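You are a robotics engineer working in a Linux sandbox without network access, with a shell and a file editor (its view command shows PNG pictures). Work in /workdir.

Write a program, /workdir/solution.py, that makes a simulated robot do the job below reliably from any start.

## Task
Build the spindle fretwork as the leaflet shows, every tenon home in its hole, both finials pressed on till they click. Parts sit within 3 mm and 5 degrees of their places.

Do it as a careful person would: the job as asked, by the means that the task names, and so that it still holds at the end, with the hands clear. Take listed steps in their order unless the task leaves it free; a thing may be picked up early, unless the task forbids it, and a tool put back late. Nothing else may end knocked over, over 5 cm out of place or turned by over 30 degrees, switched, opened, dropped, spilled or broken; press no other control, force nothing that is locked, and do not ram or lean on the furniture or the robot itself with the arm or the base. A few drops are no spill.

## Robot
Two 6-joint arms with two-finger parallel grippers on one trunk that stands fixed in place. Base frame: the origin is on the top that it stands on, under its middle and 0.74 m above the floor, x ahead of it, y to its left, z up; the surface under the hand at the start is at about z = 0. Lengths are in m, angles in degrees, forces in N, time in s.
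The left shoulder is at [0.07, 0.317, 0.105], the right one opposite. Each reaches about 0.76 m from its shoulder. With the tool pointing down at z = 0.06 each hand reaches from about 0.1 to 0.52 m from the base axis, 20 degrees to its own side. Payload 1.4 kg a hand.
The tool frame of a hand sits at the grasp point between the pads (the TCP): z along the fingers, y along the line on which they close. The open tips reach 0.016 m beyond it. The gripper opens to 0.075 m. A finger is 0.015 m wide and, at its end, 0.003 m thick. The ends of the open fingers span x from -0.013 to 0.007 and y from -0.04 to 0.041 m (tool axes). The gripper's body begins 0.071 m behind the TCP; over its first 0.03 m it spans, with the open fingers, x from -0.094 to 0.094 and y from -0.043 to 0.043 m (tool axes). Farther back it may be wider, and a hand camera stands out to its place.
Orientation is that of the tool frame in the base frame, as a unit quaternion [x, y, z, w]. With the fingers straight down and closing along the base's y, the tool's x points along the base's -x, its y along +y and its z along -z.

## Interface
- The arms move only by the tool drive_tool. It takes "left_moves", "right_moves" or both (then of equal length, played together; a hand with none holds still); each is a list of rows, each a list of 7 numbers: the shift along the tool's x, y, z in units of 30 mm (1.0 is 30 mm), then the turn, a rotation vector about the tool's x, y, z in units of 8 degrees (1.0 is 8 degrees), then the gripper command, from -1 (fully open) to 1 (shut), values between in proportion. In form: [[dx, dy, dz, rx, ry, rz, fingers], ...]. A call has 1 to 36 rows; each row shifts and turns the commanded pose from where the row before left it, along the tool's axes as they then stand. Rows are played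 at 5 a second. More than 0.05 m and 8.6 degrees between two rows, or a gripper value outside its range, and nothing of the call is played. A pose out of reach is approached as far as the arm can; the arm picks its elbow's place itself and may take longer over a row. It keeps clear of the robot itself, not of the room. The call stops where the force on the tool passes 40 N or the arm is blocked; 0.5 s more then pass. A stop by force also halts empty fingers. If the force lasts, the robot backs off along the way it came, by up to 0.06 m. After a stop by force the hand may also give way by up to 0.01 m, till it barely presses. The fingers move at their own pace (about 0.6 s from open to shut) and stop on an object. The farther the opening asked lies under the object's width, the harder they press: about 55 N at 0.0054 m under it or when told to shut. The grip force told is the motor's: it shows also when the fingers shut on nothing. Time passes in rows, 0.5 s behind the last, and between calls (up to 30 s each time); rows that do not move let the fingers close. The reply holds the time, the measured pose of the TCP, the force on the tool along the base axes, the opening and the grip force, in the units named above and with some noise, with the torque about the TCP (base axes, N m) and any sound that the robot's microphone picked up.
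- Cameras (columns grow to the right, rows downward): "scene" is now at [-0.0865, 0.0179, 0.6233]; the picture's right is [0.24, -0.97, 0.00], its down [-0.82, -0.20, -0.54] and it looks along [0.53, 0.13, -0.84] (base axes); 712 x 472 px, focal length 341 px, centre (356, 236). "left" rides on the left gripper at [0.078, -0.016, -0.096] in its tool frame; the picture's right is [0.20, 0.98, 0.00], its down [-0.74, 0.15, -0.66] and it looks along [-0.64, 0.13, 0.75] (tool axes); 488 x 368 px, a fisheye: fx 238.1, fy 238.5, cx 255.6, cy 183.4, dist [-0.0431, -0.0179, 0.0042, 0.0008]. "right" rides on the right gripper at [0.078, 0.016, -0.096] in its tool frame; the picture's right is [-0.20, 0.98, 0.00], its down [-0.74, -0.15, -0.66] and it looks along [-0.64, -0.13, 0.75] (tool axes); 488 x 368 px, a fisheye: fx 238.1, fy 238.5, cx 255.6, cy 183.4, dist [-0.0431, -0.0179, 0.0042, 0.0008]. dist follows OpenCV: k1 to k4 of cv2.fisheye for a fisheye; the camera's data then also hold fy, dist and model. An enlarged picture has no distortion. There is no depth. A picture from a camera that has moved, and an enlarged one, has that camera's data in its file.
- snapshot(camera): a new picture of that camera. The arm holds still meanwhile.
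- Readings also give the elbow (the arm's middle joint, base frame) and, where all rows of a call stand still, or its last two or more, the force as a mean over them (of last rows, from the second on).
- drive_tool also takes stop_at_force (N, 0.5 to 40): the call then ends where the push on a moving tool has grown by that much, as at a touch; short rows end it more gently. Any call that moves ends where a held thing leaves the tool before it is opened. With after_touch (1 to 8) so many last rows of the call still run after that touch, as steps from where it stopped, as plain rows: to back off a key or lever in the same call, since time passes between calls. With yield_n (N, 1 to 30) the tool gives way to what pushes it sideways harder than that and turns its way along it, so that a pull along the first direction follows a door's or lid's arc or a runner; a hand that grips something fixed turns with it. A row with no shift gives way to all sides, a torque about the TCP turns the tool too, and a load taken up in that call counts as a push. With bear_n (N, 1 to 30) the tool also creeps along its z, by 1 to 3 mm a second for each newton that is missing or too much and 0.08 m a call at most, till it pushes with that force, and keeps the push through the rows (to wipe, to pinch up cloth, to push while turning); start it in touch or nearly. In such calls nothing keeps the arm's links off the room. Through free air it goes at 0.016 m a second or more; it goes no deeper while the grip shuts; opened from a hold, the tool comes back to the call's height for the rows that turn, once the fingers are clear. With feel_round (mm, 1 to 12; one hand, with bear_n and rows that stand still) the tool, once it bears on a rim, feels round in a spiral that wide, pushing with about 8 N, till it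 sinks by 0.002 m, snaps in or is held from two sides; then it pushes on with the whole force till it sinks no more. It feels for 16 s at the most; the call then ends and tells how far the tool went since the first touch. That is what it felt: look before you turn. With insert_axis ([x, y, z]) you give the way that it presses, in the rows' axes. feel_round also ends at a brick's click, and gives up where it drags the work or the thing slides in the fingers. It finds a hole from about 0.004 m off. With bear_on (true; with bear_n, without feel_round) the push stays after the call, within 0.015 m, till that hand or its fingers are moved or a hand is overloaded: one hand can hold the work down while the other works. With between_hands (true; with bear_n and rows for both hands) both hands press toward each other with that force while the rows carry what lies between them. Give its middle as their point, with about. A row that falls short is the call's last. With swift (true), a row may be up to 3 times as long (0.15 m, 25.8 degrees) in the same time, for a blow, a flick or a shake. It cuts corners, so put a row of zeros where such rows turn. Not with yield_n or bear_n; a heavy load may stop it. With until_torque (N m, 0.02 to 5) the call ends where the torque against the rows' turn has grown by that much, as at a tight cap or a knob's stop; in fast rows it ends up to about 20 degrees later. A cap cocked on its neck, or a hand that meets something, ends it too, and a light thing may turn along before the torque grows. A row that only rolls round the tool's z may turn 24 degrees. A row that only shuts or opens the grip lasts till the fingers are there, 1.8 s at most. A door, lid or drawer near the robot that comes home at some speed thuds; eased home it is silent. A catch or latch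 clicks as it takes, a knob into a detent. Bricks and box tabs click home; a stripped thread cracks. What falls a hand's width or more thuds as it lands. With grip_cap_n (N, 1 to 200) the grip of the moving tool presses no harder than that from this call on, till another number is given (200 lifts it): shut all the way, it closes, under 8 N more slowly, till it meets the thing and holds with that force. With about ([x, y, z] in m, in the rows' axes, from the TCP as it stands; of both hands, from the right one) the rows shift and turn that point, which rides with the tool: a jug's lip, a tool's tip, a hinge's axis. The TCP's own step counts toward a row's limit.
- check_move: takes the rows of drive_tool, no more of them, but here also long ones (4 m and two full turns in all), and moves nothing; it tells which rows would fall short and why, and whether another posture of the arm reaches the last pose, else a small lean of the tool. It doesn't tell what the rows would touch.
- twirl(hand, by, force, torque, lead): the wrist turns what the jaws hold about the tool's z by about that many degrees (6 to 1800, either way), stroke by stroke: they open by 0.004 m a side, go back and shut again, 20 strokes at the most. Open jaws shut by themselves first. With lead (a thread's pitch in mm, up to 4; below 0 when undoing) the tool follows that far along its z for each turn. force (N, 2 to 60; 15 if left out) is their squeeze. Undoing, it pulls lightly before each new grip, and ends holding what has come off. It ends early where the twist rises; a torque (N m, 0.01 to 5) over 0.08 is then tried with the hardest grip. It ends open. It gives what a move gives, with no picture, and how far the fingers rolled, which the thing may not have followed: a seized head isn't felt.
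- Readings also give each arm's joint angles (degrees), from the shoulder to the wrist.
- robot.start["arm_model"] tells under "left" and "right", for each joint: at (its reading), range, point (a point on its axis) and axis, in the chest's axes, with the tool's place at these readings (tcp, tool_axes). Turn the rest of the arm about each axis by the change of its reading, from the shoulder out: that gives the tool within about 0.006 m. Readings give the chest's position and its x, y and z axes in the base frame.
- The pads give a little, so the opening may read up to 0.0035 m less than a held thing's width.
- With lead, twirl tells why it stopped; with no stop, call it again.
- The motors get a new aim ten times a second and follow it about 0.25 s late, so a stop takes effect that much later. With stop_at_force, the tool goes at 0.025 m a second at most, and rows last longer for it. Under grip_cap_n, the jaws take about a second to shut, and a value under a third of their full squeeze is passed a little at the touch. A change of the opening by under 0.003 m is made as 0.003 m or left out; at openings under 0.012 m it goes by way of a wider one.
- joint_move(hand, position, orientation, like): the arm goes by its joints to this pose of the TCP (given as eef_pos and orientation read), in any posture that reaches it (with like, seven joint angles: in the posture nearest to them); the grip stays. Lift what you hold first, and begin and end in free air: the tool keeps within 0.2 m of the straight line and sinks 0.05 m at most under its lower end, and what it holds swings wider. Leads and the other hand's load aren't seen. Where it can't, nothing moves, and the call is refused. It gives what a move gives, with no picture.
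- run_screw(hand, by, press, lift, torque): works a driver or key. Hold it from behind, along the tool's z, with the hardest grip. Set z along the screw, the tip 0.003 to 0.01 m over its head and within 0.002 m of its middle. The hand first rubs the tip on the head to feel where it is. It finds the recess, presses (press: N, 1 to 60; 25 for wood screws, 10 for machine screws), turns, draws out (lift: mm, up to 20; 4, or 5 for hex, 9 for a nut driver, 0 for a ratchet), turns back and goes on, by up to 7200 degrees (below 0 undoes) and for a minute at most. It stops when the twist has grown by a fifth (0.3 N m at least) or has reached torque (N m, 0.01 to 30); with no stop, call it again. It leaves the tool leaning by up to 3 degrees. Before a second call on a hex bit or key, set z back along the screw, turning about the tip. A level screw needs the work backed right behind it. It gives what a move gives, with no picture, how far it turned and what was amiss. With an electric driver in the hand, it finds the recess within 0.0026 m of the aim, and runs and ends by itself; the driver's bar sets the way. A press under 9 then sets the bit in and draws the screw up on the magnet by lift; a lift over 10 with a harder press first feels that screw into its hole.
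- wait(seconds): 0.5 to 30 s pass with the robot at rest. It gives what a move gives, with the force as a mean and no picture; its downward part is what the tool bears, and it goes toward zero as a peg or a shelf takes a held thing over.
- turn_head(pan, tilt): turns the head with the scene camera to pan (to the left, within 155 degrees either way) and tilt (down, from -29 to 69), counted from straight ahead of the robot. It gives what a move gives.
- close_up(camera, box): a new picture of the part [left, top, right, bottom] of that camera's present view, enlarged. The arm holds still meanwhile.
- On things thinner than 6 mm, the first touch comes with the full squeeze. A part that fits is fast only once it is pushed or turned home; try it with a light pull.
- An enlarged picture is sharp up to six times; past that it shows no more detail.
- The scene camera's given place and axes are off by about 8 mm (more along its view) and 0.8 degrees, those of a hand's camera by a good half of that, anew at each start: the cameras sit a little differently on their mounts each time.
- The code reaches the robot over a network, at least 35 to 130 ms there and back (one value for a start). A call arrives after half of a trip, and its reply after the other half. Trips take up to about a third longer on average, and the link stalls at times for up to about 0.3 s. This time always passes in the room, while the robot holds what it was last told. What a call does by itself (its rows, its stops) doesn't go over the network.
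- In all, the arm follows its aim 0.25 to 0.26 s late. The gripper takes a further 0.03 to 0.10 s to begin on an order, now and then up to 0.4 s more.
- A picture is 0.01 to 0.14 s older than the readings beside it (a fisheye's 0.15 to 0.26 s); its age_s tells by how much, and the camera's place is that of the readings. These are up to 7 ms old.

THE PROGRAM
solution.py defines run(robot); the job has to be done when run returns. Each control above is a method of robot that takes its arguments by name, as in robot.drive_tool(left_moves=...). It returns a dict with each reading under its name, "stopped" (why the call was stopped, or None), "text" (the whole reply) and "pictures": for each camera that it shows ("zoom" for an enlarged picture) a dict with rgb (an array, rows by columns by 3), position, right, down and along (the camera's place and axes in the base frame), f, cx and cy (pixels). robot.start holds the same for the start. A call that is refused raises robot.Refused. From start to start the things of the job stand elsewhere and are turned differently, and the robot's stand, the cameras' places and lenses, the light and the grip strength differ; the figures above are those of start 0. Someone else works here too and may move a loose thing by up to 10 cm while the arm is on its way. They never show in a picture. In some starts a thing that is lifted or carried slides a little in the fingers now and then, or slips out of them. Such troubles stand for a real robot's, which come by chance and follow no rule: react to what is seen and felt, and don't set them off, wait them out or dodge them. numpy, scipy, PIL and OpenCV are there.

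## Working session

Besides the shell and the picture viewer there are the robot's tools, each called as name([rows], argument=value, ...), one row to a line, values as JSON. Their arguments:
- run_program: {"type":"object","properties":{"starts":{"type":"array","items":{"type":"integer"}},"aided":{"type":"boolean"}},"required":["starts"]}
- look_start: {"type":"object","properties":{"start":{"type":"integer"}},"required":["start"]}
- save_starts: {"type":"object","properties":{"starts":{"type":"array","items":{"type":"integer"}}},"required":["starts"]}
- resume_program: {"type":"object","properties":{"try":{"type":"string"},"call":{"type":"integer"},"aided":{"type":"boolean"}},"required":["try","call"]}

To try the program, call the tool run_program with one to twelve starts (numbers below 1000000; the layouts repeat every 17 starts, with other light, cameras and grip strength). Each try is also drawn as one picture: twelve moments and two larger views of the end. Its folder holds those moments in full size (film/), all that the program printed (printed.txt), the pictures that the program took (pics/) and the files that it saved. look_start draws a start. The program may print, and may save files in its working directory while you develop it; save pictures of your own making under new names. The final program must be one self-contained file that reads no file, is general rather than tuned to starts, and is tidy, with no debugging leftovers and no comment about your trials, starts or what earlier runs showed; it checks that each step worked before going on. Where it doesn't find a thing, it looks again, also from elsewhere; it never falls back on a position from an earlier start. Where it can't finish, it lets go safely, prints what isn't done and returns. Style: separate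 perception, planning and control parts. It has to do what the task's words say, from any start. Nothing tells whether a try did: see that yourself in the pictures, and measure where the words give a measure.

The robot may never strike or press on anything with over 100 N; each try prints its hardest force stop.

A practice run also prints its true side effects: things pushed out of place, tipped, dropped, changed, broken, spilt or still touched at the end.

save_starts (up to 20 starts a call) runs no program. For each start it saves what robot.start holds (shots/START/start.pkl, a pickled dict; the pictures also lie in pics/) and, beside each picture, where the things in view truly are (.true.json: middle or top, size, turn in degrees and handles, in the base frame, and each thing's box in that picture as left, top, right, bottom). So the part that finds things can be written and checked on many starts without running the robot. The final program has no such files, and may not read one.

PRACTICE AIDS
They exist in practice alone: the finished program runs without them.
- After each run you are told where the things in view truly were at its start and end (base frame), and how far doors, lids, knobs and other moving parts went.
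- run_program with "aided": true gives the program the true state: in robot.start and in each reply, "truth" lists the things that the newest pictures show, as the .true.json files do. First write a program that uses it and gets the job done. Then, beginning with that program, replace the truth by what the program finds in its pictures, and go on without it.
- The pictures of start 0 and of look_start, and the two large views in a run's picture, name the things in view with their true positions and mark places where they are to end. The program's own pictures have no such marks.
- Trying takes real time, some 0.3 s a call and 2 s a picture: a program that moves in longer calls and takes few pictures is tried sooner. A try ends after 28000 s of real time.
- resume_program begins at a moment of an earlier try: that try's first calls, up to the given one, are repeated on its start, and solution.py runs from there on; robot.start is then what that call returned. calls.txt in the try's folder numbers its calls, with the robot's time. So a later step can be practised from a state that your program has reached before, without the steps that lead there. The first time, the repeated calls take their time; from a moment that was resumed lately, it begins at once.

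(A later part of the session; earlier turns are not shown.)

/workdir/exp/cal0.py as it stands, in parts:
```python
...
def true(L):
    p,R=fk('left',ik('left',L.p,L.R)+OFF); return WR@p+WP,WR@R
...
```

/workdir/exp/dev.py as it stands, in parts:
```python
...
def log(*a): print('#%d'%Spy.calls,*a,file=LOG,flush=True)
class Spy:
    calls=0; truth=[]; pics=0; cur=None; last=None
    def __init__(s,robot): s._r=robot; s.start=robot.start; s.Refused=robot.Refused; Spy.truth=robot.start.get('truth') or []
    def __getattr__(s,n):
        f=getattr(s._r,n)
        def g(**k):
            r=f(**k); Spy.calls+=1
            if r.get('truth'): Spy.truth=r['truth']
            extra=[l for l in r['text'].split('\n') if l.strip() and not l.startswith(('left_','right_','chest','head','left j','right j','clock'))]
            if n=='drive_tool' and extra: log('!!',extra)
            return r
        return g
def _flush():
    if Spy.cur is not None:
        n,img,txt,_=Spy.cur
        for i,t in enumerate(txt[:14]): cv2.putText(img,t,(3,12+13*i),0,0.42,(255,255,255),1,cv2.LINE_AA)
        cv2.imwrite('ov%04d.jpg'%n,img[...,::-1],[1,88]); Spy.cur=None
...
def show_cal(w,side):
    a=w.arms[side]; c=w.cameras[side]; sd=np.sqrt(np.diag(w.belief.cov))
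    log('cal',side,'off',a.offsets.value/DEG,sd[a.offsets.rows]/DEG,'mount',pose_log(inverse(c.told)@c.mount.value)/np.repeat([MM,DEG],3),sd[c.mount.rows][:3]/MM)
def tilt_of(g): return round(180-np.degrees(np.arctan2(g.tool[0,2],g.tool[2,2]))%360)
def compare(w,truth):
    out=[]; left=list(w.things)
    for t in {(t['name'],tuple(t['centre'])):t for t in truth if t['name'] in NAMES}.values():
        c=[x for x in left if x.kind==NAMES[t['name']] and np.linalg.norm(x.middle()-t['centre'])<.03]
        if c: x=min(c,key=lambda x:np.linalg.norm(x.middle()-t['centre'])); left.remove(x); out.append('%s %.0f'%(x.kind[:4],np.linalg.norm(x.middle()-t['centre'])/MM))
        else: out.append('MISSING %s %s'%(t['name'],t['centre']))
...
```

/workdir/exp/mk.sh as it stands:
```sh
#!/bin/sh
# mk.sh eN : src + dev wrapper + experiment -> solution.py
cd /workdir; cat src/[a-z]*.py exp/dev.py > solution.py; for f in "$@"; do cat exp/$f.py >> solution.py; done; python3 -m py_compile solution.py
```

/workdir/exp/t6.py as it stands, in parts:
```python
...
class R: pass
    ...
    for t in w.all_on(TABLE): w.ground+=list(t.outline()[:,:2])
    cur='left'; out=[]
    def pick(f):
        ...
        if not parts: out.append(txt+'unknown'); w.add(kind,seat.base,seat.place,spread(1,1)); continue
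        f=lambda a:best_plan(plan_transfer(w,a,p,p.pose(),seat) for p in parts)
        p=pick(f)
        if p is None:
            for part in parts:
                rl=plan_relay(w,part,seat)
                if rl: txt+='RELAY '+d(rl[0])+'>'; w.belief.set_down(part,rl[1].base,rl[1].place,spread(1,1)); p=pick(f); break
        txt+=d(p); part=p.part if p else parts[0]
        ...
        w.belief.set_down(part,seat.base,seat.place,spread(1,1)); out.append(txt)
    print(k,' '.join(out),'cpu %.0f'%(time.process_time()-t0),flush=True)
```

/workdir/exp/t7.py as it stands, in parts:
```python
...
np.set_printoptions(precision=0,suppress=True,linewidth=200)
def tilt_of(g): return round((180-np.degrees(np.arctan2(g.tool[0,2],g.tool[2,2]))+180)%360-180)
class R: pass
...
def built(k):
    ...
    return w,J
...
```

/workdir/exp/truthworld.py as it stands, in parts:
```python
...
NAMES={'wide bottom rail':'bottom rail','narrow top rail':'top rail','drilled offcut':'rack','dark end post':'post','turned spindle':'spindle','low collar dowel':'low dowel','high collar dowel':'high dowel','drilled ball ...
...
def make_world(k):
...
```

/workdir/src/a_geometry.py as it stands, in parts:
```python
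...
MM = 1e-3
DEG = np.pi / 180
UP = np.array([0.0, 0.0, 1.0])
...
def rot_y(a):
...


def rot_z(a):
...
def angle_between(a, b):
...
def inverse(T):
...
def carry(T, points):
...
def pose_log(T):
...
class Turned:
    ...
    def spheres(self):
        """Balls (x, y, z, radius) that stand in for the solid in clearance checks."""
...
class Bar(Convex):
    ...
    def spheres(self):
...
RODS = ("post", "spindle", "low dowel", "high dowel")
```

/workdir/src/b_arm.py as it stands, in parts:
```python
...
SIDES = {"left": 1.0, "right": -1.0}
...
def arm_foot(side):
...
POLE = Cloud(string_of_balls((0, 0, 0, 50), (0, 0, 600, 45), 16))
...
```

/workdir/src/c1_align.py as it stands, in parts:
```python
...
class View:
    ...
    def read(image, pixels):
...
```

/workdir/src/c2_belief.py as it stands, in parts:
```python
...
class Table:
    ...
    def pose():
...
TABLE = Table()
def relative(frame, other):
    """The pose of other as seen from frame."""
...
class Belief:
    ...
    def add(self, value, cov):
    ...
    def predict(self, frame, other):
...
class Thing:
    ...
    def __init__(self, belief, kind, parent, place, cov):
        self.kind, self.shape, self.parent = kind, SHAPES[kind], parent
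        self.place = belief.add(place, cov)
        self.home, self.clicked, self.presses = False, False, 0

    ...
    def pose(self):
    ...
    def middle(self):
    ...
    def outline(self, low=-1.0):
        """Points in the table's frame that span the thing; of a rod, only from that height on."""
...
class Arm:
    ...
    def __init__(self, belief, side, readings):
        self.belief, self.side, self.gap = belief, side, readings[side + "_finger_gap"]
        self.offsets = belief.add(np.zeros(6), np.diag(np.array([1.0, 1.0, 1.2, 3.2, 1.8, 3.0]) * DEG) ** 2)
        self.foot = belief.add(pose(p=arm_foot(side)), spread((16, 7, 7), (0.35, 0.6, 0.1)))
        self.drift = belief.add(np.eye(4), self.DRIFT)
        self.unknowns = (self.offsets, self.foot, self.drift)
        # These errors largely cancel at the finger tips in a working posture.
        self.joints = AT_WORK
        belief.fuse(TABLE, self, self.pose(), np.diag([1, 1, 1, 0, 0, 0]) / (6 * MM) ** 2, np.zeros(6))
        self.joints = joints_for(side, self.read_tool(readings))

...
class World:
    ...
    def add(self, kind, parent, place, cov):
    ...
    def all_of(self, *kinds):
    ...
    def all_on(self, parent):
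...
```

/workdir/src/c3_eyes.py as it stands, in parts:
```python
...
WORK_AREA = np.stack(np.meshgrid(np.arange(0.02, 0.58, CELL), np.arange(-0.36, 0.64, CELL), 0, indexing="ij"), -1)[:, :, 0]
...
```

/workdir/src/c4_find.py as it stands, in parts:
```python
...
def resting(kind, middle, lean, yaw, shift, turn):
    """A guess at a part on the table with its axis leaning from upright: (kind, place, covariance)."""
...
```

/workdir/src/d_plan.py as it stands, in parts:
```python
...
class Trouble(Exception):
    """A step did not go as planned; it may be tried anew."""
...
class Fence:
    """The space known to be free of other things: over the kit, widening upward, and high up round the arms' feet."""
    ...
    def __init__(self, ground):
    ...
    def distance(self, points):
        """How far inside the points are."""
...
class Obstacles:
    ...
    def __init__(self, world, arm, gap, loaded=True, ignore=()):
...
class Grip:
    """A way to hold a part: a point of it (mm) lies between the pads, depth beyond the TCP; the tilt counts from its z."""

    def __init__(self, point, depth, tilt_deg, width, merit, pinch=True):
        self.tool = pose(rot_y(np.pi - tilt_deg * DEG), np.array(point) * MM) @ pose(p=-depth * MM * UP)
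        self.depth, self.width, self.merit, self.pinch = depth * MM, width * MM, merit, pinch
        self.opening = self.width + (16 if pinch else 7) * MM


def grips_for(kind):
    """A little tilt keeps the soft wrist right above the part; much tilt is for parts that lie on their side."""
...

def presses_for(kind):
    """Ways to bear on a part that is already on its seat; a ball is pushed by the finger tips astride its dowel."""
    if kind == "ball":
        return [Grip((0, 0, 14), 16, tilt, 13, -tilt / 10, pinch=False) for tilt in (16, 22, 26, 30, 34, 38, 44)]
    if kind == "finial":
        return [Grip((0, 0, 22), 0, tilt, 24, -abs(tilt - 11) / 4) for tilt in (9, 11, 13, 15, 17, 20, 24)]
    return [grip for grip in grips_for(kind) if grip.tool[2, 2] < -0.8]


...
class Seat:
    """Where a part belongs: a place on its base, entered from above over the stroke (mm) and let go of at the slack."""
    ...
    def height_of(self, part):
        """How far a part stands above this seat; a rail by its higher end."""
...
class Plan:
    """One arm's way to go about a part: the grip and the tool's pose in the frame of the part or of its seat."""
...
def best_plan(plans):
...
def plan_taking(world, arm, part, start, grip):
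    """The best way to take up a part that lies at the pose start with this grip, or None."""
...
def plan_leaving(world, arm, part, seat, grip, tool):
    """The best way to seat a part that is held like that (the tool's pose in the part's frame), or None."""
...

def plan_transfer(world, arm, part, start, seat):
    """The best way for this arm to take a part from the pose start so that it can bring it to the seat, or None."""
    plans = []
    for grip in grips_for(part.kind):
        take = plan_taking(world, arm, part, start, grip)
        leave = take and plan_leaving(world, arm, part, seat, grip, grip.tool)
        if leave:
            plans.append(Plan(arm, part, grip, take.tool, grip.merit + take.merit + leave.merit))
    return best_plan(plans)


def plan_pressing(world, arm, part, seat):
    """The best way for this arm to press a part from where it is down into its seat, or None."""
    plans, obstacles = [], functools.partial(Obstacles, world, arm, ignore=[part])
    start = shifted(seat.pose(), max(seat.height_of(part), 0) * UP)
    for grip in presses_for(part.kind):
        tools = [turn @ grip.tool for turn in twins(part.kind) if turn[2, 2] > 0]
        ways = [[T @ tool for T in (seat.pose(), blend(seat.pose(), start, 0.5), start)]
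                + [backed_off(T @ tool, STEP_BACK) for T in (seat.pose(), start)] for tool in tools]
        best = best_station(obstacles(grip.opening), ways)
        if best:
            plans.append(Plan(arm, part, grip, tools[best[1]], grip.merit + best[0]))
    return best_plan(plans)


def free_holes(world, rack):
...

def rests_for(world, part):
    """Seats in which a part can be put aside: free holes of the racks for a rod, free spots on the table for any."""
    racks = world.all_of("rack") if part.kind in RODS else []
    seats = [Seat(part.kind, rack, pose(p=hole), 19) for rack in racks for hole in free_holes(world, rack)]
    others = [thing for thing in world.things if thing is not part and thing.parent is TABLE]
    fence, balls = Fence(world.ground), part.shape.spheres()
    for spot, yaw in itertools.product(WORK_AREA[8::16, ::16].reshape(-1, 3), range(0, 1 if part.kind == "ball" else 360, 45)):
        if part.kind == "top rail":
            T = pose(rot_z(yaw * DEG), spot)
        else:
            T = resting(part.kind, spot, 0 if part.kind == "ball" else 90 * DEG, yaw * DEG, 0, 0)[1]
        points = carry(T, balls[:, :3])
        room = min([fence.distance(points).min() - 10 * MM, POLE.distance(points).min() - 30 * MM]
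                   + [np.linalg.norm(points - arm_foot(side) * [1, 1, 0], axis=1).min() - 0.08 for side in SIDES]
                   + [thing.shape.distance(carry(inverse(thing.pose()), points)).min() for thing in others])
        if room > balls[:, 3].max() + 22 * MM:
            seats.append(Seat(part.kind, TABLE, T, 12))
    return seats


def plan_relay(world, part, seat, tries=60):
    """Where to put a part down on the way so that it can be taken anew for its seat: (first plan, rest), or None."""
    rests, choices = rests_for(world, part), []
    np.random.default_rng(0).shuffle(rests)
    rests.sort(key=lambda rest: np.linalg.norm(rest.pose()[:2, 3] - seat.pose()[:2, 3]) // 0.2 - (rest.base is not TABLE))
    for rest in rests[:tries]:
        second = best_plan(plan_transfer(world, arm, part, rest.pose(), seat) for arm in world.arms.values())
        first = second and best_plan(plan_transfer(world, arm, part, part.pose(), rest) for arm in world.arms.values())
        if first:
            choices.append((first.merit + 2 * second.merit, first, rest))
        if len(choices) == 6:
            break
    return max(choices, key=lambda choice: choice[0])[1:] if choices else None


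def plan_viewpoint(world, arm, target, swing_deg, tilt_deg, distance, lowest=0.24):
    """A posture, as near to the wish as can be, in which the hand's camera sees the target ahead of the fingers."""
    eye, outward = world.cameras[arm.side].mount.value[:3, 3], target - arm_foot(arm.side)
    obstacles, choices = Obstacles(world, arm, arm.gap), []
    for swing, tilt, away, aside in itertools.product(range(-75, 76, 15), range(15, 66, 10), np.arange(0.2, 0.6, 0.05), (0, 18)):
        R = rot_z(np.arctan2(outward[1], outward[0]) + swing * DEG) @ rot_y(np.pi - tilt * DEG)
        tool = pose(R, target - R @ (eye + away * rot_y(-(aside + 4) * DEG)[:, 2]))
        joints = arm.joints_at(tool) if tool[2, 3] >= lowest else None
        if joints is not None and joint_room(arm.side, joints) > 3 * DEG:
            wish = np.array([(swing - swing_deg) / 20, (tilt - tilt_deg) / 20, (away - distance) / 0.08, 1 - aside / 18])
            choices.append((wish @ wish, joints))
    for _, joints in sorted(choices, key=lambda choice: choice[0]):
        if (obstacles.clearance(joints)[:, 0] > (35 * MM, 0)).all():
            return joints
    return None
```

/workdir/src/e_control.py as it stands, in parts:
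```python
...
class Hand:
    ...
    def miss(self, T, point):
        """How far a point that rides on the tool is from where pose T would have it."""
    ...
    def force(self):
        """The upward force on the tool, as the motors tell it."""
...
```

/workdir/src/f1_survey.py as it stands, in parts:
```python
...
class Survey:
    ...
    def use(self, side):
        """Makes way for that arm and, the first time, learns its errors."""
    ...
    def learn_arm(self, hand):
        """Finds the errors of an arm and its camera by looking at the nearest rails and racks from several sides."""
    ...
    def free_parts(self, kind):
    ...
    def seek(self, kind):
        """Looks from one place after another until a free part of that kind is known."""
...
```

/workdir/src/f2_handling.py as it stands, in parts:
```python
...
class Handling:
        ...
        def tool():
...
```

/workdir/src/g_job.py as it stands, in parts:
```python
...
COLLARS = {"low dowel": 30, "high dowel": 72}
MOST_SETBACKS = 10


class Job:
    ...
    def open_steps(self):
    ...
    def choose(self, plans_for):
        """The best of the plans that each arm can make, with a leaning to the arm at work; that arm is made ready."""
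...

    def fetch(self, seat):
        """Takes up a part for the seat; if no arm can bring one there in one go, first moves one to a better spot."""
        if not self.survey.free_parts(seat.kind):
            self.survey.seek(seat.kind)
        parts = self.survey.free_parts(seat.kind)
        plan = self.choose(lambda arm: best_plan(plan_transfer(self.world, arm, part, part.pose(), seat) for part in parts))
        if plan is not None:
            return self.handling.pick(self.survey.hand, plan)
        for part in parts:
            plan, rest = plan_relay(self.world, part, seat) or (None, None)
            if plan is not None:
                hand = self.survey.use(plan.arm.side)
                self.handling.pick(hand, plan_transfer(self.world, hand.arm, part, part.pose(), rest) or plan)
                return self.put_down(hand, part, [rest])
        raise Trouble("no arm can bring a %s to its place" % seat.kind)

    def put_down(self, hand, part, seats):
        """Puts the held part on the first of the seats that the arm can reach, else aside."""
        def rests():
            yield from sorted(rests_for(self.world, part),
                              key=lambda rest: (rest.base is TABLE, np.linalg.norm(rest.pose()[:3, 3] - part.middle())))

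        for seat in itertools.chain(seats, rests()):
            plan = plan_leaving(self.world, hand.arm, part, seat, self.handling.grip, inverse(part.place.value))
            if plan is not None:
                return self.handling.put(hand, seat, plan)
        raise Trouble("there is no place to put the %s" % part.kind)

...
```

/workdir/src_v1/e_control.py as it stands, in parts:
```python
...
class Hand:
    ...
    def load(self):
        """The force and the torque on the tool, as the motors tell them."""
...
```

```bash
cd /workdir/exp; cat > t8.py <<'E'
from t7 import *
def G(point,depth,tilt,width,roll):
    g=Grip(point,depth,tilt,width,0); g.tool=pose(rot_y(np.pi-tilt*DEG)@rot_z(roll*DEG),np.array(point)*MM)@pose(p=-depth*MM*UP); return g
f=lambda p:'%5.0f'%p.merit if p else '    .'
for k in map(int,sys.argv[1:]):
    w,J=built(k); w0,_=make_world(k)
    for t in w0.all_on(TABLE): w0.ground+=list(t.outline()[:,:2])
    print('layout',k)
    for ww,name in ((w,'built'),(w0,'early')):
      for part in ww.all_of('finial'):
        row=''
        for a in ww.arms.values():
            side=[plan_taking(ww,a,part,part.pose(),G((0,0,7),6.5,t,24,0)) for t in (45,60,75,90,105,120,135,-45,-60,-75,-90,-105,-120,-135)]
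            ends=[plan_taking(ww,a,part,part.pose(),G((0,0,20.5),6.5,90,41,r)) for r in (90,-90)]
            skew=[plan_taking(ww,a,part,part.pose(),G((0,0,12),6.5,t,30,r)) for r in (20,-20) for t in (70,90,110,-70,-90,-110)]
            row+=' %s side%s ends%s skew%s |'%(a.side[0],f(best_plan(side)),f(best_plan(ends)),f(best_plan(skew)))
        print('  ',name,part.middle()[:2]/MM,row)
E
OMP_NUM_THREADS=1 python3 t8.py 0 1 2 3 4 5 6 7 8 9 10 11 12 13 14 15 16
```

```text
layout 0
   built [207.  26.]  l side   -1 ends   -1 skew   -3 | r side   -1 ends   -1 skew   -1 |
   built [397. 111.]  l side   -1 ends    . skew   -1 | r side   -2 ends    . skew   -3 |
   early [207.  26.]  l side   -3 ends   -1 skew   -2 | r side   -1 ends    . skew   -1 |
   early [397. 111.]  l side   -1 ends   -1 skew   -1 | r side   -2 ends   -5 skew   -2 |
layout 1
   built [111. 128.]  l side   -1 ends   -1 skew   -1 | r side    . ends   -1 skew   -1 |
   built [171.  -5.]  l side    . ends   -1 skew   -3 | r side   -4 ends   -1 skew   -3 |
   early [111. 128.]  l side   -1 ends   -1 skew   -1 | r side    . ends   -1 skew   -1 |
   early [171.  -5.]  l side   -1 ends   -1 skew   -1 | r side   -1 ends   -1 skew   -1 |
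layout 2
   built [143. 244.]  l side   -3 ends   -2 skew    . | r side    . ends   -1 skew    . |
   built [249. 218.]  l side   -1 ends   -1 skew   -1 | r side   -1 ends   -1 skew   -3 |
   early [143. 244.]  l side   -3 ends   -2 skew    . | r side    . ends   -1 skew    . |
   early [249. 218.]  l side   -1 ends   -1 skew   -1 | r side   -1 ends   -1 skew   -3 |
layout 3
   built [153. 204.]  l side    . ends   -1 skew   -3 | r side    . ends   -1 skew    . |
   built [ 453. -110.]  l side   -1 ends    . skew    . | r side   -1 ends   -1 skew   -3 |
   early [153. 204.]  l side   -4 ends   -1 skew   -1 | r side   -2 ends   -1 skew   -3 |
   early [ 453. -110.]  l side    . ends    . skew    . | r side   -3 ends   -1 skew   -3 |
layout 4
   built [220. 313.]  l side    . ends   -1 skew   -4 | r side    . ends   -1 skew    . |
   built [467.   8.]  l side    . ends   -1 skew   -3 | r side   -1 ends   -2 skew   -2 |
   early [220. 313.]  l side   -1 ends   -1 skew   -2 | r side    . ends   -1 skew    . |
   early [467.   8.]  l side    . ends   -1 skew   -3 | r side    . ends   -2 skew   -2 |
layout 5
   built [209.  51.]  l side   -1 ends   -1 skew   -1 | r side   -1 ends   -1 skew   -1 |
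   built [236. 117.]  l side   -1 ends   -1 skew   -2 | r side   -1 ends   -1 skew   -3 |
   early [209.  51.]  l side   -1 ends   -1 skew   -1 | r side   -1 ends   -1 skew   -1 |
   early [236. 117.]  l side   -1 ends   -1 skew   -1 | r side   -1 ends   -1 skew   -1 |
layout 6
   built [490. 180.]  l side   -1 ends   -1 skew   -1 | r side    . ends    . skew    . |
   built [ 509. -168.]  l side    . ends    . skew    . | r side   -1 ends   -2 skew   -3 |
   early [490. 180.]  l side   -1 ends   -1 skew   -1 | r side    . ends    . skew    . |
   early [ 509. -168.]  l side    . ends    . skew    . | r side   -1 ends   -2 skew   -3 |
layout 7
   built [206.  92.]  l side   -2 ends   -1 skew   -3 | r side   -1 ends   -1 skew   -3 |
   built [152. 247.]  l side   -1 ends    . skew    . | r side   -1 ends    . skew    . |
   early [206.  92.]  l side   -1 ends   -1 skew   -1 | r side   -1 ends   -1 skew   -1 |
   early [152. 247.]  l side   -1 ends   -1 skew    . | r side   -1 ends    . skew    . |
layout 8
   built [155. 231.]  l side    . ends   -2 skew    . | r side   -2 ends   -2 skew   -3 |
   built [140. -75.]  l side   -1 ends   -1 skew   -1 | r side   -1 ends   -1 skew   -1 |
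   early [155. 231.]  l side    . ends   -2 skew    . | r side   -2 ends   -2 skew   -3 |
   early [140. -75.]  l side   -1 ends   -1 skew   -1 | r side   -1 ends   -1 skew   -1 |
layout 9
   built [211. 195.]  l side   -1 ends   -1 skew   -1 | r side   -1 ends   -1 skew   -2 |
   built [452. -40.]  l side   -1 ends   -1 skew   -3 | r side   -5 ends   -1 skew   -4 |
   early [211. 195.]  l side   -1 ends   -1 skew   -1 | r side   -1 ends   -1 skew   -2 |
   early [452. -40.]  l side   -1 ends   -1 skew    . | r side   -5 ends   -1 skew   -4 |
layout 10
   built [219.  25.]  l side   -1 ends   -1 skew   -1 | r side   -1 ends   -1 skew   -1 |
   built [225. 295.]  l side   -1 ends   -1 skew   -1 | r side    . ends   -2 skew    . |
   early [219.  25.]  l side   -1 ends   -1 skew   -1 | r side   -1 ends   -1 skew   -1 |
   early [225. 295.]  l side   -1 ends   -1 skew   -1 | r side    . ends   -2 skew    . |
layout 11
   built [153. 165.]  l side   -1 ends    . skew   -1 | r side   -1 ends   -1 skew   -2 |
   built [383. 159.]  l side   -1 ends    . skew   -1 | r side    . ends    . skew    . |
   early [153. 165.]  l side   -1 ends   -1 skew   -1 | r side   -1 ends   -1 skew   -2 |
   early [383. 159.]  l side   -1 ends   -1 skew   -1 | r side    . ends    . skew    . |
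layout 12
   built [493. -22.]  l side   -1 ends    . skew   -3 | r side   -9 ends   -5 skew   -3 |
   built [ 374. -226.]  l side    . ends    . skew    . | r side   -1 ends   -1 skew   -2 |
   early [493. -22.]  l side   -1 ends   -1 skew   -3 | r side   -9 ends   -1 skew   -3 |
   early [ 374. -226.]  l side    . ends    . skew    . | r side   -1 ends  -10 skew   -2 |
layout 13
   built [407. -68.]  l side   -1 ends   -1 skew   -3 | r side   -1 ends   -1 skew   -1 |
   built [ 241. -109.]  l side   -2 ends   -1 skew   -3 | r side   -3 ends   -1 skew   -3 |
   early [407. -68.]  l side   -1 ends   -1 skew   -2 | r side   -1 ends   -1 skew   -1 |
   early [ 241. -109.]  l side   -3 ends   -1 skew   -3 | r side   -1 ends    . skew   -1 |
layout 14
   built [123. 151.]  l side   -1 ends   -1 skew   -1 | r side   -1 ends   -1 skew   -1 |
   built [ 482. -256.]  l side    . ends    . skew    . | r side   -3 ends   -1 skew   -3 |
   early [123. 151.]  l side   -1 ends   -1 skew   -1 | r side   -1 ends   -1 skew   -1 |
   early [ 482. -256.]  l side    . ends    . skew    . | r side   -3 ends   -3 skew   -3 |
layout 15
   built [414. 464.]  l side   -2 ends   -1 skew   -3 | r side    . ends    . skew    . |
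   built [141. 254.]  l side    . ends    . skew    . | r side   -2 ends    . skew    . |
   early [414. 464.]  l side   -2 ends   -1 skew   -3 | r side    . ends    . skew    . |
   early [141. 254.]  l side    . ends   -3 skew    . | r side   -2 ends    . skew    . |
layout 16
   built [126. 170.]  l side   -1 ends   -1 skew   -1 | r side   -1 ends   -1 skew   -2 |
   built [191.  13.]  l side   -1 ends   -1 skew   -2 | r side   -1 ends   -1 skew   -1 |
   early [126. 170.]  l side   -1 ends    . skew   -1 | r side   -1 ends   -1 skew   -2 |
   early [191.  13.]  l side   -1 ends   -1 skew   -2 | r side   -2 ends   -1 skew   -1 |
```

```bash
cd /workdir; python3 - <<'E'
import re
p='src/d_plan.py'; s=open(p).read()
s=s.replace('''    def __init__(self, point, depth, tilt_deg, width, merit, pinch=True):
        self.tool = pose(rot_y(np.pi - tilt_deg * DEG), np.array(point) * MM) @ pose(p=-depth * MM * UP)
''','''    def __init__(self, point, depth, tilt_deg, width, merit, roll_deg=0, pinch=True):
        self.tool = pose(rot_y(np.pi - tilt_deg * DEG) @ rot_z(roll_deg * DEG), np.array(point) * MM) @ pose(p=-depth * MM * UP)
''')
s=s.replace('''def presses_for(kind):''','''def spare_grips(kind):
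    """Further grips that will do for moving a part to a better spot; a finial can also be held end to end."""
    if kind != "finial":
        return []
    return ([Grip((0, 0, 7), 6.5, tilt, 24, -abs(abs(tilt) - 90) / 40) for tilt in (-120, -105, -60, 105, 120)]
            + [Grip((0, 0, 20.5), 7.5, 90, 41, -1, roll) for roll in (-90, 90)])


def presses_for(kind):''')
a=s.index('def plan_transfer'); b=s.index('def plan_pressing')
s=s[:a]+'''def plan_transfer(world, arm, part, start, seat, grips):
    """The best way for this arm to take a part from the pose start so that it can bring it to the seat, or None."""
    plans = []
    for grip in grips:
        take = plan_taking(world, arm, part, start, grip)
        leave = take and plan_leaving(world, arm, part, seat, grip, take.tool)
        if leave:
            plans.append(Plan(arm, part, grip, take.tool, grip.merit + take.merit + leave.merit))
    return best_plan(plans)


'''+s[b:]
a=s.index('def plan_relay'); b=s.index('def plan_viewpoint')
s=s[:a]+'''def plan_relay(world, part, seat):
    """Where to put a part down on the way so that it can be taken anew for its seat: (first plan, rest), or None."""
    def best_few(plans):
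        return sorted(filter(None, plans), key=lambda plan: -plan.merit - plan.grip.merit)[:3]

    grips, takes, leaves, choices = grips_for(part.kind), [], [], []
    for arm in world.arms.values():
        takes += best_few(plan_taking(world, arm, part, part.pose(), grip) for grip in grips + spare_grips(part.kind))
        leaves += best_few(plan_leaving(world, arm, part, seat, grip, grip.tool) for grip in grips)
    for rest in rests_for(world, part) if takes and leaves else ():
        seconds = [(plan_taking(world, leave.arm, part, rest.pose(), leave.grip), leave) for leave in leaves]
        seconds = [(take.merit + leave.merit + leave.grip.merit, leave.arm) for take, leave in seconds if take]
        for take in takes if len(seconds) >= min(3, len(leaves)) else ():
            first = plan_leaving(world, take.arm, part, rest, take.grip, take.tool)
            if first:
                second = max(merit + (arm is take.arm) for merit, arm in seconds)
                choices.append((take.grip.merit + take.merit + first.merit + second + rest.merit + take.arm.practised, take, rest))
        if len({rest for _, _, rest in choices}) >= 12:
            break
    return max(choices, key=lambda choice: choice[0])[1:] if choices else None


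'''+s[b:]
open(p,'w').write(s)
E
grep -n "learnt" src/*.py
```

```text
src/f1_survey.py:19:        self.hand, self.learnt, self.unsorted = None, set(), {}
src/f1_survey.py:43:        if side not in self.learnt:
src/f1_survey.py:45:            self.learnt.add(side)
src/f1_survey.py:49:        return sorted(SIDES, key=lambda side: np.linalg.norm(target - arm_foot(side)) - 0.25 * (side in self.learnt))
src/g_job.py:51:            return plan.merit + (plan.arm.side in self.survey.learnt) + (plan.arm is self.survey.hand.arm)
src/g_job.py:59:        known = plan.arm.side in self.survey.learnt
```

```bash
cd /workdir; python3 - <<'E'
p='src/d_plan.py'; s=open(p).read()
s=s.replace("second + rest.merit + take.arm.practised","second + take.arm.learnt")
a=s.index('def rests_for'); b=s.index('def plan_relay')
s=s[:a]+'''def rests_for(world, part):
    """Seats in which a part can be put aside: free holes of the racks for a rod, then the roomiest spots on the table."""
    racks = world.all_of("rack") if part.kind in RODS else []
    others = [thing for thing in world.things if thing is not part and thing.parent is TABLE]
    fence, balls, spots, rng = Fence(world.ground), part.shape.spheres(), [], np.random.default_rng(0)
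    for spot, yaw in itertools.product(WORK_AREA[8::12, ::12].reshape(-1, 3), range(0, 1 if part.kind == "ball" else 360, 45)):
        if part.kind == "top rail":
            T = pose(rot_z(yaw * DEG), spot)
        else:
            T = resting(part.kind, spot, 0 if part.kind == "ball" else 90 * DEG, yaw * DEG, 0, 0)[1]
        points = carry(T, balls[:, :3])
        room = min([fence.distance(points).min() + 10 * MM, POLE.distance(points).min() - 30 * MM]
                   + [np.linalg.norm(points - arm_foot(side) * [1, 1, 0], axis=1).min() - 0.11 for side in SIDES]
                   + [thing.shape.distance(carry(inverse(thing.pose()), points)).min() for thing in others]) - balls[:, 3].max()
        if room > 22 * MM:
            spots.append((min(room, 50 * MM) + 10 * MM * rng.random(), Seat(part.kind, TABLE, T, 12)))
    return ([Seat(part.kind, rack, pose(p=hole), 19) for rack in racks for hole in free_holes(world, rack)]
            + [seat for _, seat in sorted(spots, key=lambda spot: -spot[0])])


'''+s[b:]
open(p,'w').write(s)
p='src/c2_belief.py'; s=open(p).read()
s=s.replace('''self.belief, self.side, self.gap = belief, side, readings[side + "_finger_gap"]''','''self.belief, self.side, self.gap, self.learnt = belief, side, readings[side + "_finger_gap"], False''')
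open(p,'w').write(s)
p='src/f1_survey.py'; s=open(p).read()
s=s.replace("self.hand, self.learnt, self.unsorted = None, set(), {}","self.hand, self.unsorted = None, {}")
s=s.replace('''        if side not in self.learnt:
            self.learn_arm(self.hand)
            self.learnt.add(side)
''','''        if not self.hand.arm.learnt:
            self.learn_arm(self.hand)
            self.hand.arm.learnt = True
''')
s=s.replace("0.25 * (side in self.learnt))","0.25 * self.world.arms[side].learnt)")
open(p,'w').write(s)
p='src/g_job.py'; s=open(p).read()
s=s.replace("(plan.arm.side in self.survey.learnt)","plan.arm.learnt").replace("known = plan.arm.side in self.survey.learnt","known = plan.arm.learnt")
a=s.index('    def fetch'); b=s.index('    def put_down')
s=s[:a]+'''    def fetch(self, seat):
        """Takes up a part for the seat; if no arm can well bring one there in one go, first moves one to a better spot."""
        if not self.survey.free_parts(seat.kind):
            self.survey.seek(seat.kind)
        parts, grips = self.survey.free_parts(seat.kind), grips_for(seat.kind)
        plan = self.choose(lambda arm: best_plan(plan_transfer(self.world, arm, part, part.pose(), seat, grips) for part in parts))
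        for part in parts if plan is None or plan.merit < AWKWARD else ():
            first, rest = not part.moved_aside and plan_relay(self.world, part, seat) or (None, None)
            if first is not None:
                hand = self.survey.use(first.arm.side)
                self.handling.pick(hand, plan_transfer(self.world, hand.arm, part, part.pose(), rest, [first.grip]) or first)
                part.moved_aside = plan is not None
                return self.put_down(hand, part, [rest])
        if plan is None:
            raise Trouble("no arm can bring a %s to its place" % seat.kind)
        self.handling.pick(self.survey.hand, plan)

'''+s[b:]
s=s.replace("MOST_SETBACKS = 10","MOST_SETBACKS = 10\nAWKWARD = -9")
open(p,'w').write(s)
p='src/c2_belief.py'; s=open(p).read()
s=s.replace("self.home, self.clicked, self.presses = False, False, 0","self.home, self.clicked, self.moved_aside, self.presses = False, False, False, 0")
open(p,'w').write(s)
p='exp/t6.py'; s=open(p).read()
s=s.replace("plan_transfer(w,a,p,p.pose(),seat)","plan_transfer(w,a,p,p.pose(),seat,grips_for(kind))")
s=s.replace("if p is None:\n            for part","if p is None or p.merit<AWKWARD:\n            for part")
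s=s.replace("txt+='RELAY '+d(rl[0])+'>'","txt+='RELAY %s%s%s>'%(d(rl[0]),'E' if rl[0].grip.width>.04 else '',(rl[1].pose()[:2,3]/MM).round())")
s=s.replace("    cur='left'; out=[]","    cur='left'; out=[]; w.arms['left'].learnt=True")
s=s.replace("print(k,' '.join(out),","print(k,' '.join(out[int(os.environ.get('FROM',0)):]),")
open(p,'w').write(s)
E
cd exp; cat > t9.py <<'E'
from truthworld import *
for k in range(17):
    w,_=make_world(k)
    for t in w.all_on(TABLE): w.ground+=list(t.outline()[:,:2])
    F=Fence(w.ground); seen={}
    for c in ('scene','left','right'):
        for t in json.load(open(f'/workdir/shots/{k}/pics/000_{c}.true.json'))['things']:
            if t['name'] not in NAMES and 'centre' in t: seen[(t['name'],tuple(t['centre']))]=t
    print(k,[(t['name'][-14:],round(-(F.sides[:,:2]@np.array(t['centre'][:2])+F.sides[:,2]).max()/MM)) for t in seen.values() if -(F.sides[:,:2]@np.array(t['centre'][:2])+F.sides[:,2]).max()>-.09])
E
python3 t9.py
export OMP_NUM_THREADS=1; (FROM=10 python3 t6.py 0 2 4 6 8 10 12 14 16 > /tmp/a.txt 2>&1 &  FROM=10 python3 t6.py 1 3 5 7 9 11 13 15 > /tmp/b.txt 2>&1; wait); cat /tmp/a.txt /tmp/b.txt
```

```text
0 []
1 []
2 [('ty amp breaker', -76)]
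3 [('ve amp breaker', -86), ('ass ground bar', -73)]
4 []
5 []
6 []
7 [('ty amp breaker', -55)]
8 []
9 [('ty amp breaker', -56)]
10 [('ty amp breaker', -73)]
11 [('ty amp breaker', -72)]
12 [('ty amp breaker', -72)]
13 []
14 [('ty amp breaker', -36)]
15 []
16 [('ty amp breaker', -89)]
0 to4:L32@69(-5.7) fi1:L80(-4.7)+L15(-2.9) fi7:L70(-4.7)+L17(-3.3) cpu 8
2 to4:L32@44(-5.3) fi1:RELAY L90(-1.5)E[139.  90.]>L80(-3.5)+L15(-2.9) fi7:RELAY L105(-0.9)[176.  14.]>L80(-3.2)+L20(-4.1) cpu 14
4 to4:L32@44(-5.6) fi1:RELAY L90(-1.0)E[130. 141.]>L80(-4.2)+L15(-2.9) fi7:RELAY L90(-1.1)E[130. 141.]>L80(-3.2)+L17(-3.4) cpu 17
6 to4:L32@-5(-3.5) fi1:L80(-4.7)+L15(-2.9) fi7:RELAY R-70(-1.9)[210. 120.]>L80(-4.1)+L24(-4.7) cpu 11
8 to4:L32@44(-5.3) fi1:L90(-4.5)+L15(-2.9) fi7:R70(-5.4)+R15(-3.1) cpu 7
10 to4:L32@-5(-3.9) fi1:R80(-3.3)+L15(-3.0) fi7:RELAY L-70(-1.0)[210. -60.]>L80(-3.7)+R17(-3.3) cpu 11
12 to4:L32@-5(-3.7) fi1:R80(-4.1)+L15(-2.9) fi7:RELAY L-60(-1.0)[116.  76.]>L80(-3.7)+R17(-3.4) cpu 13
14 to4:L32@-5(-3.6) fi1:L80(-3.7)+L15(-2.9) fi7:R90(-5.2)+R20(-3.8) cpu 7
16 to4:L32@44(-4.9) fi1:R80(-3.4)+L15(-3.3) fi7:L80(-3.4)+L17(-3.2) cpu 8
1 to4:L20@-3(-3.0) fi1:R80(-4.1)+L15(-3.2) fi7:L70(-4.7)+L24(-4.6) cpu 8
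3 to4:L32@119(-7.2) fi1:RELAY L90(-1.0)E[384. 134.]>L80(-5.6)+L15(-3.1) fi7:R90(-5.5)+L15(-2.9) cpu 11
5 to4:L32@44(-5.4) fi1:L80(-4.3)+L15(-2.9) fi7:RELAY L105(-0.9)[160. 141.]>L80(-3.2)+L17(-3.6) cpu 11
7 to4:L20@-3(-3.2) fi1:L80(-4.6)+L15(-2.9) fi7:L70(-4.5)+R15(-3.1) cpu 9
9 to4:L32@119(-7.9) fi1:RELAY L105(-1.1)[130. 111.]>L80(-3.3)+L15(-2.9) fi7:RELAY L90(-1.1)E[ 236. -134.]>L80(-3.8)+L15(-3.1) cpu 13
11 to4:L20@-3(-3.4) fi1:L80(-5.0)+L15(-3.0) fi7:RELAY L-70(-1.3)[180. 150.]>L80(-3.8)+L24(-4.7) cpu 13
13 to4:L32@-5(-4.0) fi1:R80(-3.7)+L15(-2.9) fi7:RELAY L90(-0.8)E[130. 141.]>L80(-3.2)+L20(-4.4) cpu 11
15 to4:L20@71(-5.5) fi1:L80(-8.3)+L15(-3.1) fi7:RELAY R120(-2.0)[ 169. -180.]>R80(-3.2)+L17(-3.2) cpu 17
```

```bash
cd /workdir
python3 - <<'E'
p='exp/dev.py'; s=open(p).read()
s=s.replace("def tilt_of(g): return round(180-np.degrees(np.arctan2(g.tool[0,2],g.tool[2,2]))%360)","def tilt_of(g): return round((180-np.degrees(np.arctan2(g.tool[0,2],g.tool[2,2]))+180)%360-180)")
s=s.replace("            if r.get('truth'): Spy.truth=r['truth']\n","            if r.get('truth'): Spy.truth=r['truth']\n            Spy.clock=r.get('clock',Spy.clock)\n")
s=s.replace("calls=0; truth=[]","clock=0; calls=0; truth=[]")
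open(p,'w').write(s)
E
cat > exp/e22.py <<'E'


def wrap(cls,name,before=None,after=None):
    f=getattr(cls,name)
    def g(self,*a,**k):
        if before: before(self,*a,**k)
        try: r=f(self,*a,**k)
        except Trouble as t:
            if not getattr(t,'logged',0): t.logged=1; log('TROUBLE in',name,t)
            raise
        if after: after(r,self,*a,**k)
        return r
    setattr(cls,name,g)
def pl(p): return '%s %s tilt%d w%d merit %.1f at %s'%(p.arm.side,p.part.kind,tilt_of(p.grip),p.grip.width/MM,p.merit,p.part.middle()/MM)
def near_truth(part):
    c=[t for t in Spy.truth if NAMES.get(t['name'])==part.kind]
    if not c: return ''
    t=min(c,key=lambda t:np.linalg.norm(part.middle()-t['centre']))
    return 'TRUE %s tilt %s'%(np.array(t['centre'])/MM,t.get('tilt'))
def held_err(part,plan_tool=None):
    return pose_log(part.place.value)
wrap(Job,'advance',lambda s,k,h:log('== advance',k,h,'t=%.0f'%Spy.clock))
wrap(Job,'recover',lambda s:log('== recover'),lambda r,s:log('RESULT',compare(s.world,Spy.truth)))
wrap(Job,'review',lambda s:log('== review'),lambda r,s:log('open',s.open_steps()))
wrap(Survey,'learn_arm',lambda s,h:log('learn',h.side),lambda r,s,h:show_cal(s.world,h.side))
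wrap(Survey,'seek',lambda s,k:log('seek',k))
def _picked(r,s,h,p):
    d=p.part.place.value@p.tool; log('picked gap %.1f'%(h.arm.gap/MM),'off',(carry(p.part.place.value,carry(p.tool,p.grip.depth*UP))-p.grip.depth*UP)/MM,'axis %.1f'%(angle_between(p.part.place.value[:3,2],inverse(p.tool)[:3,2])/DEG))
wrap(Handling,'pick',lambda s,h,p:log('pick',pl(p)),_picked)
wrap(Handling,'put',lambda s,h,seat,p:log('put',pl(p),'->',seat.pose()[:3,3]/MM))
wrap(Handling,'press',lambda s,h,seat,p:log('press',pl(p)))
wrap(Handling,'line_up')
wrap(Handling,'sight_held',None,lambda r,s,h,part,seat=None:seat is not None and log('  over seat',carry(relative(seat,part),part.ends()).ravel()/MM,'lean %.1f'%(angle_between(seat.pose()[:3,2],part.pose()[:3,2])/DEG),'doubt %.1f'%(np.sqrt(np.trace(s.belief.predict(seat,part)[1][:2,:2]))/MM)))
wrap(Handling,'judge',None,lambda r,s,v,c,part,seat:log('  judge',c.name,part.kind,r,'h %.1f'%(seat.height_of(part)/MM),'home',part.home,'clicked',part.clicked,near_truth(part)))
class P: seated=None; steps=[]
def _push0(s,seated,point,end,firm,most): P.seated,P.point,P.steps=seated,point,[]
wrap(Hand,'push',_push0,lambda r,s,seated,point,end,firm,most:log('  push end %.1f firm %.0f most %.0f -> %.1f |'%(end/MM,firm,most,r/MM),' '.join(P.steps)))
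def _re(r,s,a,b):
    m=s.miss(P.seated,P.point)/MM; P.steps.append('%.1f:%.0fN(%.0f,%.0f;%.0f)'%(m[2],s.force(),m[0],m[1],angle_between(s.arm.pose()[:3,2],P.seated[:3,2])/DEG))
wrap(Hand,'reaim',None,_re)
wrap(Hand,'travel_to')
def run(robot):
    robot=Spy(robot); t0=time.process_time(); J=Job(robot)
    try: J.do()
    except Exception:
        import traceback; log(traceback.format_exc()); print(traceback.format_exc()[-600:])
    _flush(); print('calls %d pics %d clock %.0f cpu %.0f'%(Spy.calls,Spy.pics,Spy.clock,time.process_time()-t0))
E
sh exp/mk.sh e22
```

```text
(no output)
```

run_program(starts=[0,4], aided=true)

```text
start 0: the program ran to its end; ended at 1297 s after 683 calls; force stops 0; side effects: none; picture: runs/022_start0/film.png
truly, at the start (base frame, m): wide bottom rail middle [0.311, 0.213, 0.012], turned -89.0 degrees; dark end post middle [0.305, 0.436, 0.097], turned -91.0 degrees; low collar dowel middle [0.186, -0.058, 0.088], turned -87.0 degrees; turned spindle middle [0.437, 0.434, 0.088], turned -91.0 degrees; high collar dowel middle [0.318, -0.051, 0.088], turned -87.0 degrees; turned spindle middle [0.252, -0.055, 0.088], turned -87.0 degrees; low collar dowel middle [0.24, 0.437, 0.088], turned -91.0 degrees; dark end post middle [0.371, 0.435, 0.097], turned -91.0 degrees; drilled ball middle [0.473, 0.51, 0.013], turned 109.0 degrees; drilled ball middle [0.324, -0.166, 0.013], turned 67.0 degrees; drilled ball middle [0.162, 0.085, 0.013], turned 66.0 degrees; narrow top rail middle [0.465, 0.184, 0.009], turned -84.0 degrees; acorn finial middle [0.207, 0.026, 0.012], turned 179.0 degrees; acorn finial middle [0.397, 0.111, 0.012], turned 74.0 degrees; red twenty amp breaker middle [0.38, -0.275, 0.033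], turned -90.0 degrees; yellow twenty five amp breaker middle [0.38, -0.33, 0.033], turned -90.0 degrees
truly, at the end (base frame, m): wide bottom rail middle [0.311, 0.213, 0.012], turned -89.0 degrees; dark end post middle [0.309, 0.363, 0.095], turned -109.0 degrees; low collar dowel middle [0.31, 0.313, 0.086], turned -15.0 degrees; turned spindle middle [0.311, 0.263, 0.086], turned -115.0 degrees; high collar dowel middle [0.311, 0.213, 0.086], turned -58.0 degrees; turned spindle middle [0.311, 0.163, 0.086], turned -58.0 degrees; low collar dowel middle [0.312, 0.113, 0.086], turned -159.0 degrees; dark end post middle [0.313, 0.063, 0.095], turned -159.0 degrees; drilled ball middle [0.31, 0.313, 0.067], turned 91.0 degrees; drilled ball middle [0.312, 0.113, 0.067], turned 112.0 degrees; drilled ball middle [0.311, 0.212, 0.109], turned 124.0 degrees; narrow top rail middle [0.311, 0.213, 0.163], turned -89.0 degrees; acorn finial middle [0.207, 0.026, 0.012], turned 179.0 degrees; acorn finial middle [0.313, 0.063, 0.193], turned 142.0 degrees; lift crank wheel middle [0.08, 0.86, 0.277], turned to -0.0 degrees (shut 0.0, open 2880.0)
truly, parts that move: lift crank wheel turns from 0 (shut) to 2880 (open) degrees: -0 at the start, -0 to -0 on the way, -0 at the end
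Setback: the finial is not where it was.
Setback: the finial is not where it was.
Setback: the finial is not where it was.
Setback: the finial is not where it was.
Setback: the finial is not where it was.
Setback: the finial is not where it was.
Setback: the finial is not where it was.
Setback: the finial is not where it was.
Setback: the finial is not where it was.
Setback: the finial is not where it was.
Not done: the finial at hole 7
calls 683 pics 234 clock 1297 cpu 217

start 4: the program ran to its end; ended at 940 s after 562 calls; force stops 0; side effects: none; picture: runs/022_start4/film.png
truly, at the start (base frame, m): wide bottom rail middle [0.311, 0.192, 0.012], turned -92.0 degrees; dark end post middle [0.312, 0.473, 0.097], turned -95.0 degrees; low collar dowel middle [0.246, -0.078, 0.088], turned -87.0 degrees; turned spindle middle [0.443, 0.461, 0.088], turned -95.0 degrees; high collar dowel middle [0.378, -0.072, 0.088], turned -87.0 degrees; turned spindle middle [0.312, -0.075, 0.088], turned -87.0 degrees; low collar dowel middle [0.246, 0.479, 0.088], turned -95.0 degrees; dark end post middle [0.377, 0.467, 0.097], turned -95.0 degrees; drilled ball middle [0.217, 0.099, 0.013], turned -97.0 degrees; drilled ball middle [0.497, 0.18, 0.013], turned -175.0 degrees; drilled ball middle [0.058, 0.108, 0.013], turned 59.0 degrees; narrow top rail middle [0.4, 0.225, 0.009], turned 93.0 degrees; acorn finial middle [0.22, 0.313, 0.012], turned -13.0 degrees; acorn finial middle [0.467, 0.008, 0.012], turned -124.0 degrees; red twenty amp breaker middle [0.38, -0.275, 0.033], turned -90.0 degrees; yellow twenty five amp breaker middle [0.38, -0.33, 0.033], turned -90.0 degrees
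truly, at the end (base frame, m): wide bottom rail middle [0.311, 0.192, 0.012], turned -92.0 degrees; dark end post middle [0.304, 0.043, 0.095], turned 178.0 degrees; low collar dowel middle [0.315, 0.292, 0.086], turned -32.0 degrees; turned spindle middle [0.308, 0.143, 0.086], turned -145.0 degrees; high collar dowel middle [0.311, 0.192, 0.086], turned -64.0 degrees; turned spindle middle [0.313, 0.243, 0.086], turned -43.0 degrees; low collar dowel middle [0.306, 0.092, 0.086], turned -172.0 degrees; dark end post middle [0.318, 0.342, 0.095], turned -113.0 degrees; drilled ball middle [0.306, 0.092, 0.067], turned -109.0 degrees; drilled ball middle [0.311, 0.192, 0.109], turned 173.0 degrees; drilled ball middle [0.315, 0.292, 0.067], turned 179.0 degrees; narrow top rail middle [0.404, 0.184, 0.009], turned 90.0 degrees; acorn finial middle [0.22, 0.313, 0.012], turned -13.0 degrees; acorn finial middle [0.467, 0.008, 0.012], turned -124.0 degrees; drilled offcut middle [0.345, -0.073, 0.013], turned -87.0 degrees; fretwork leaflet middle [0.639, 0.235, 0.133], turned -86.0 degrees
truly, parts that move: lift crank wheel turns from 0 (shut) to 2880 (open) degrees: -0 at the start, -0 to -0 on the way, -0 at the end
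Setback: the ball is not in the fingers as it should be.
Setback: the ball is not in the fingers as it should be.
Setback: the top rail cannot be lined up with its place.
Setback: no free way for the right arm.
Setback: no free way for the right arm.
Setback: no free way for the right arm.
Setback: no free way for the right arm.
Setback: no free way for the right arm.
Setback: no free way for the right arm.
Setback: no free way for the right arm.
While winding up: no free way for the right arm.
Not done: the top rail at hole 4, the finial at hole 1, the finial at hole 7
calls 562 pics 135 clock 940 cpu 88
```

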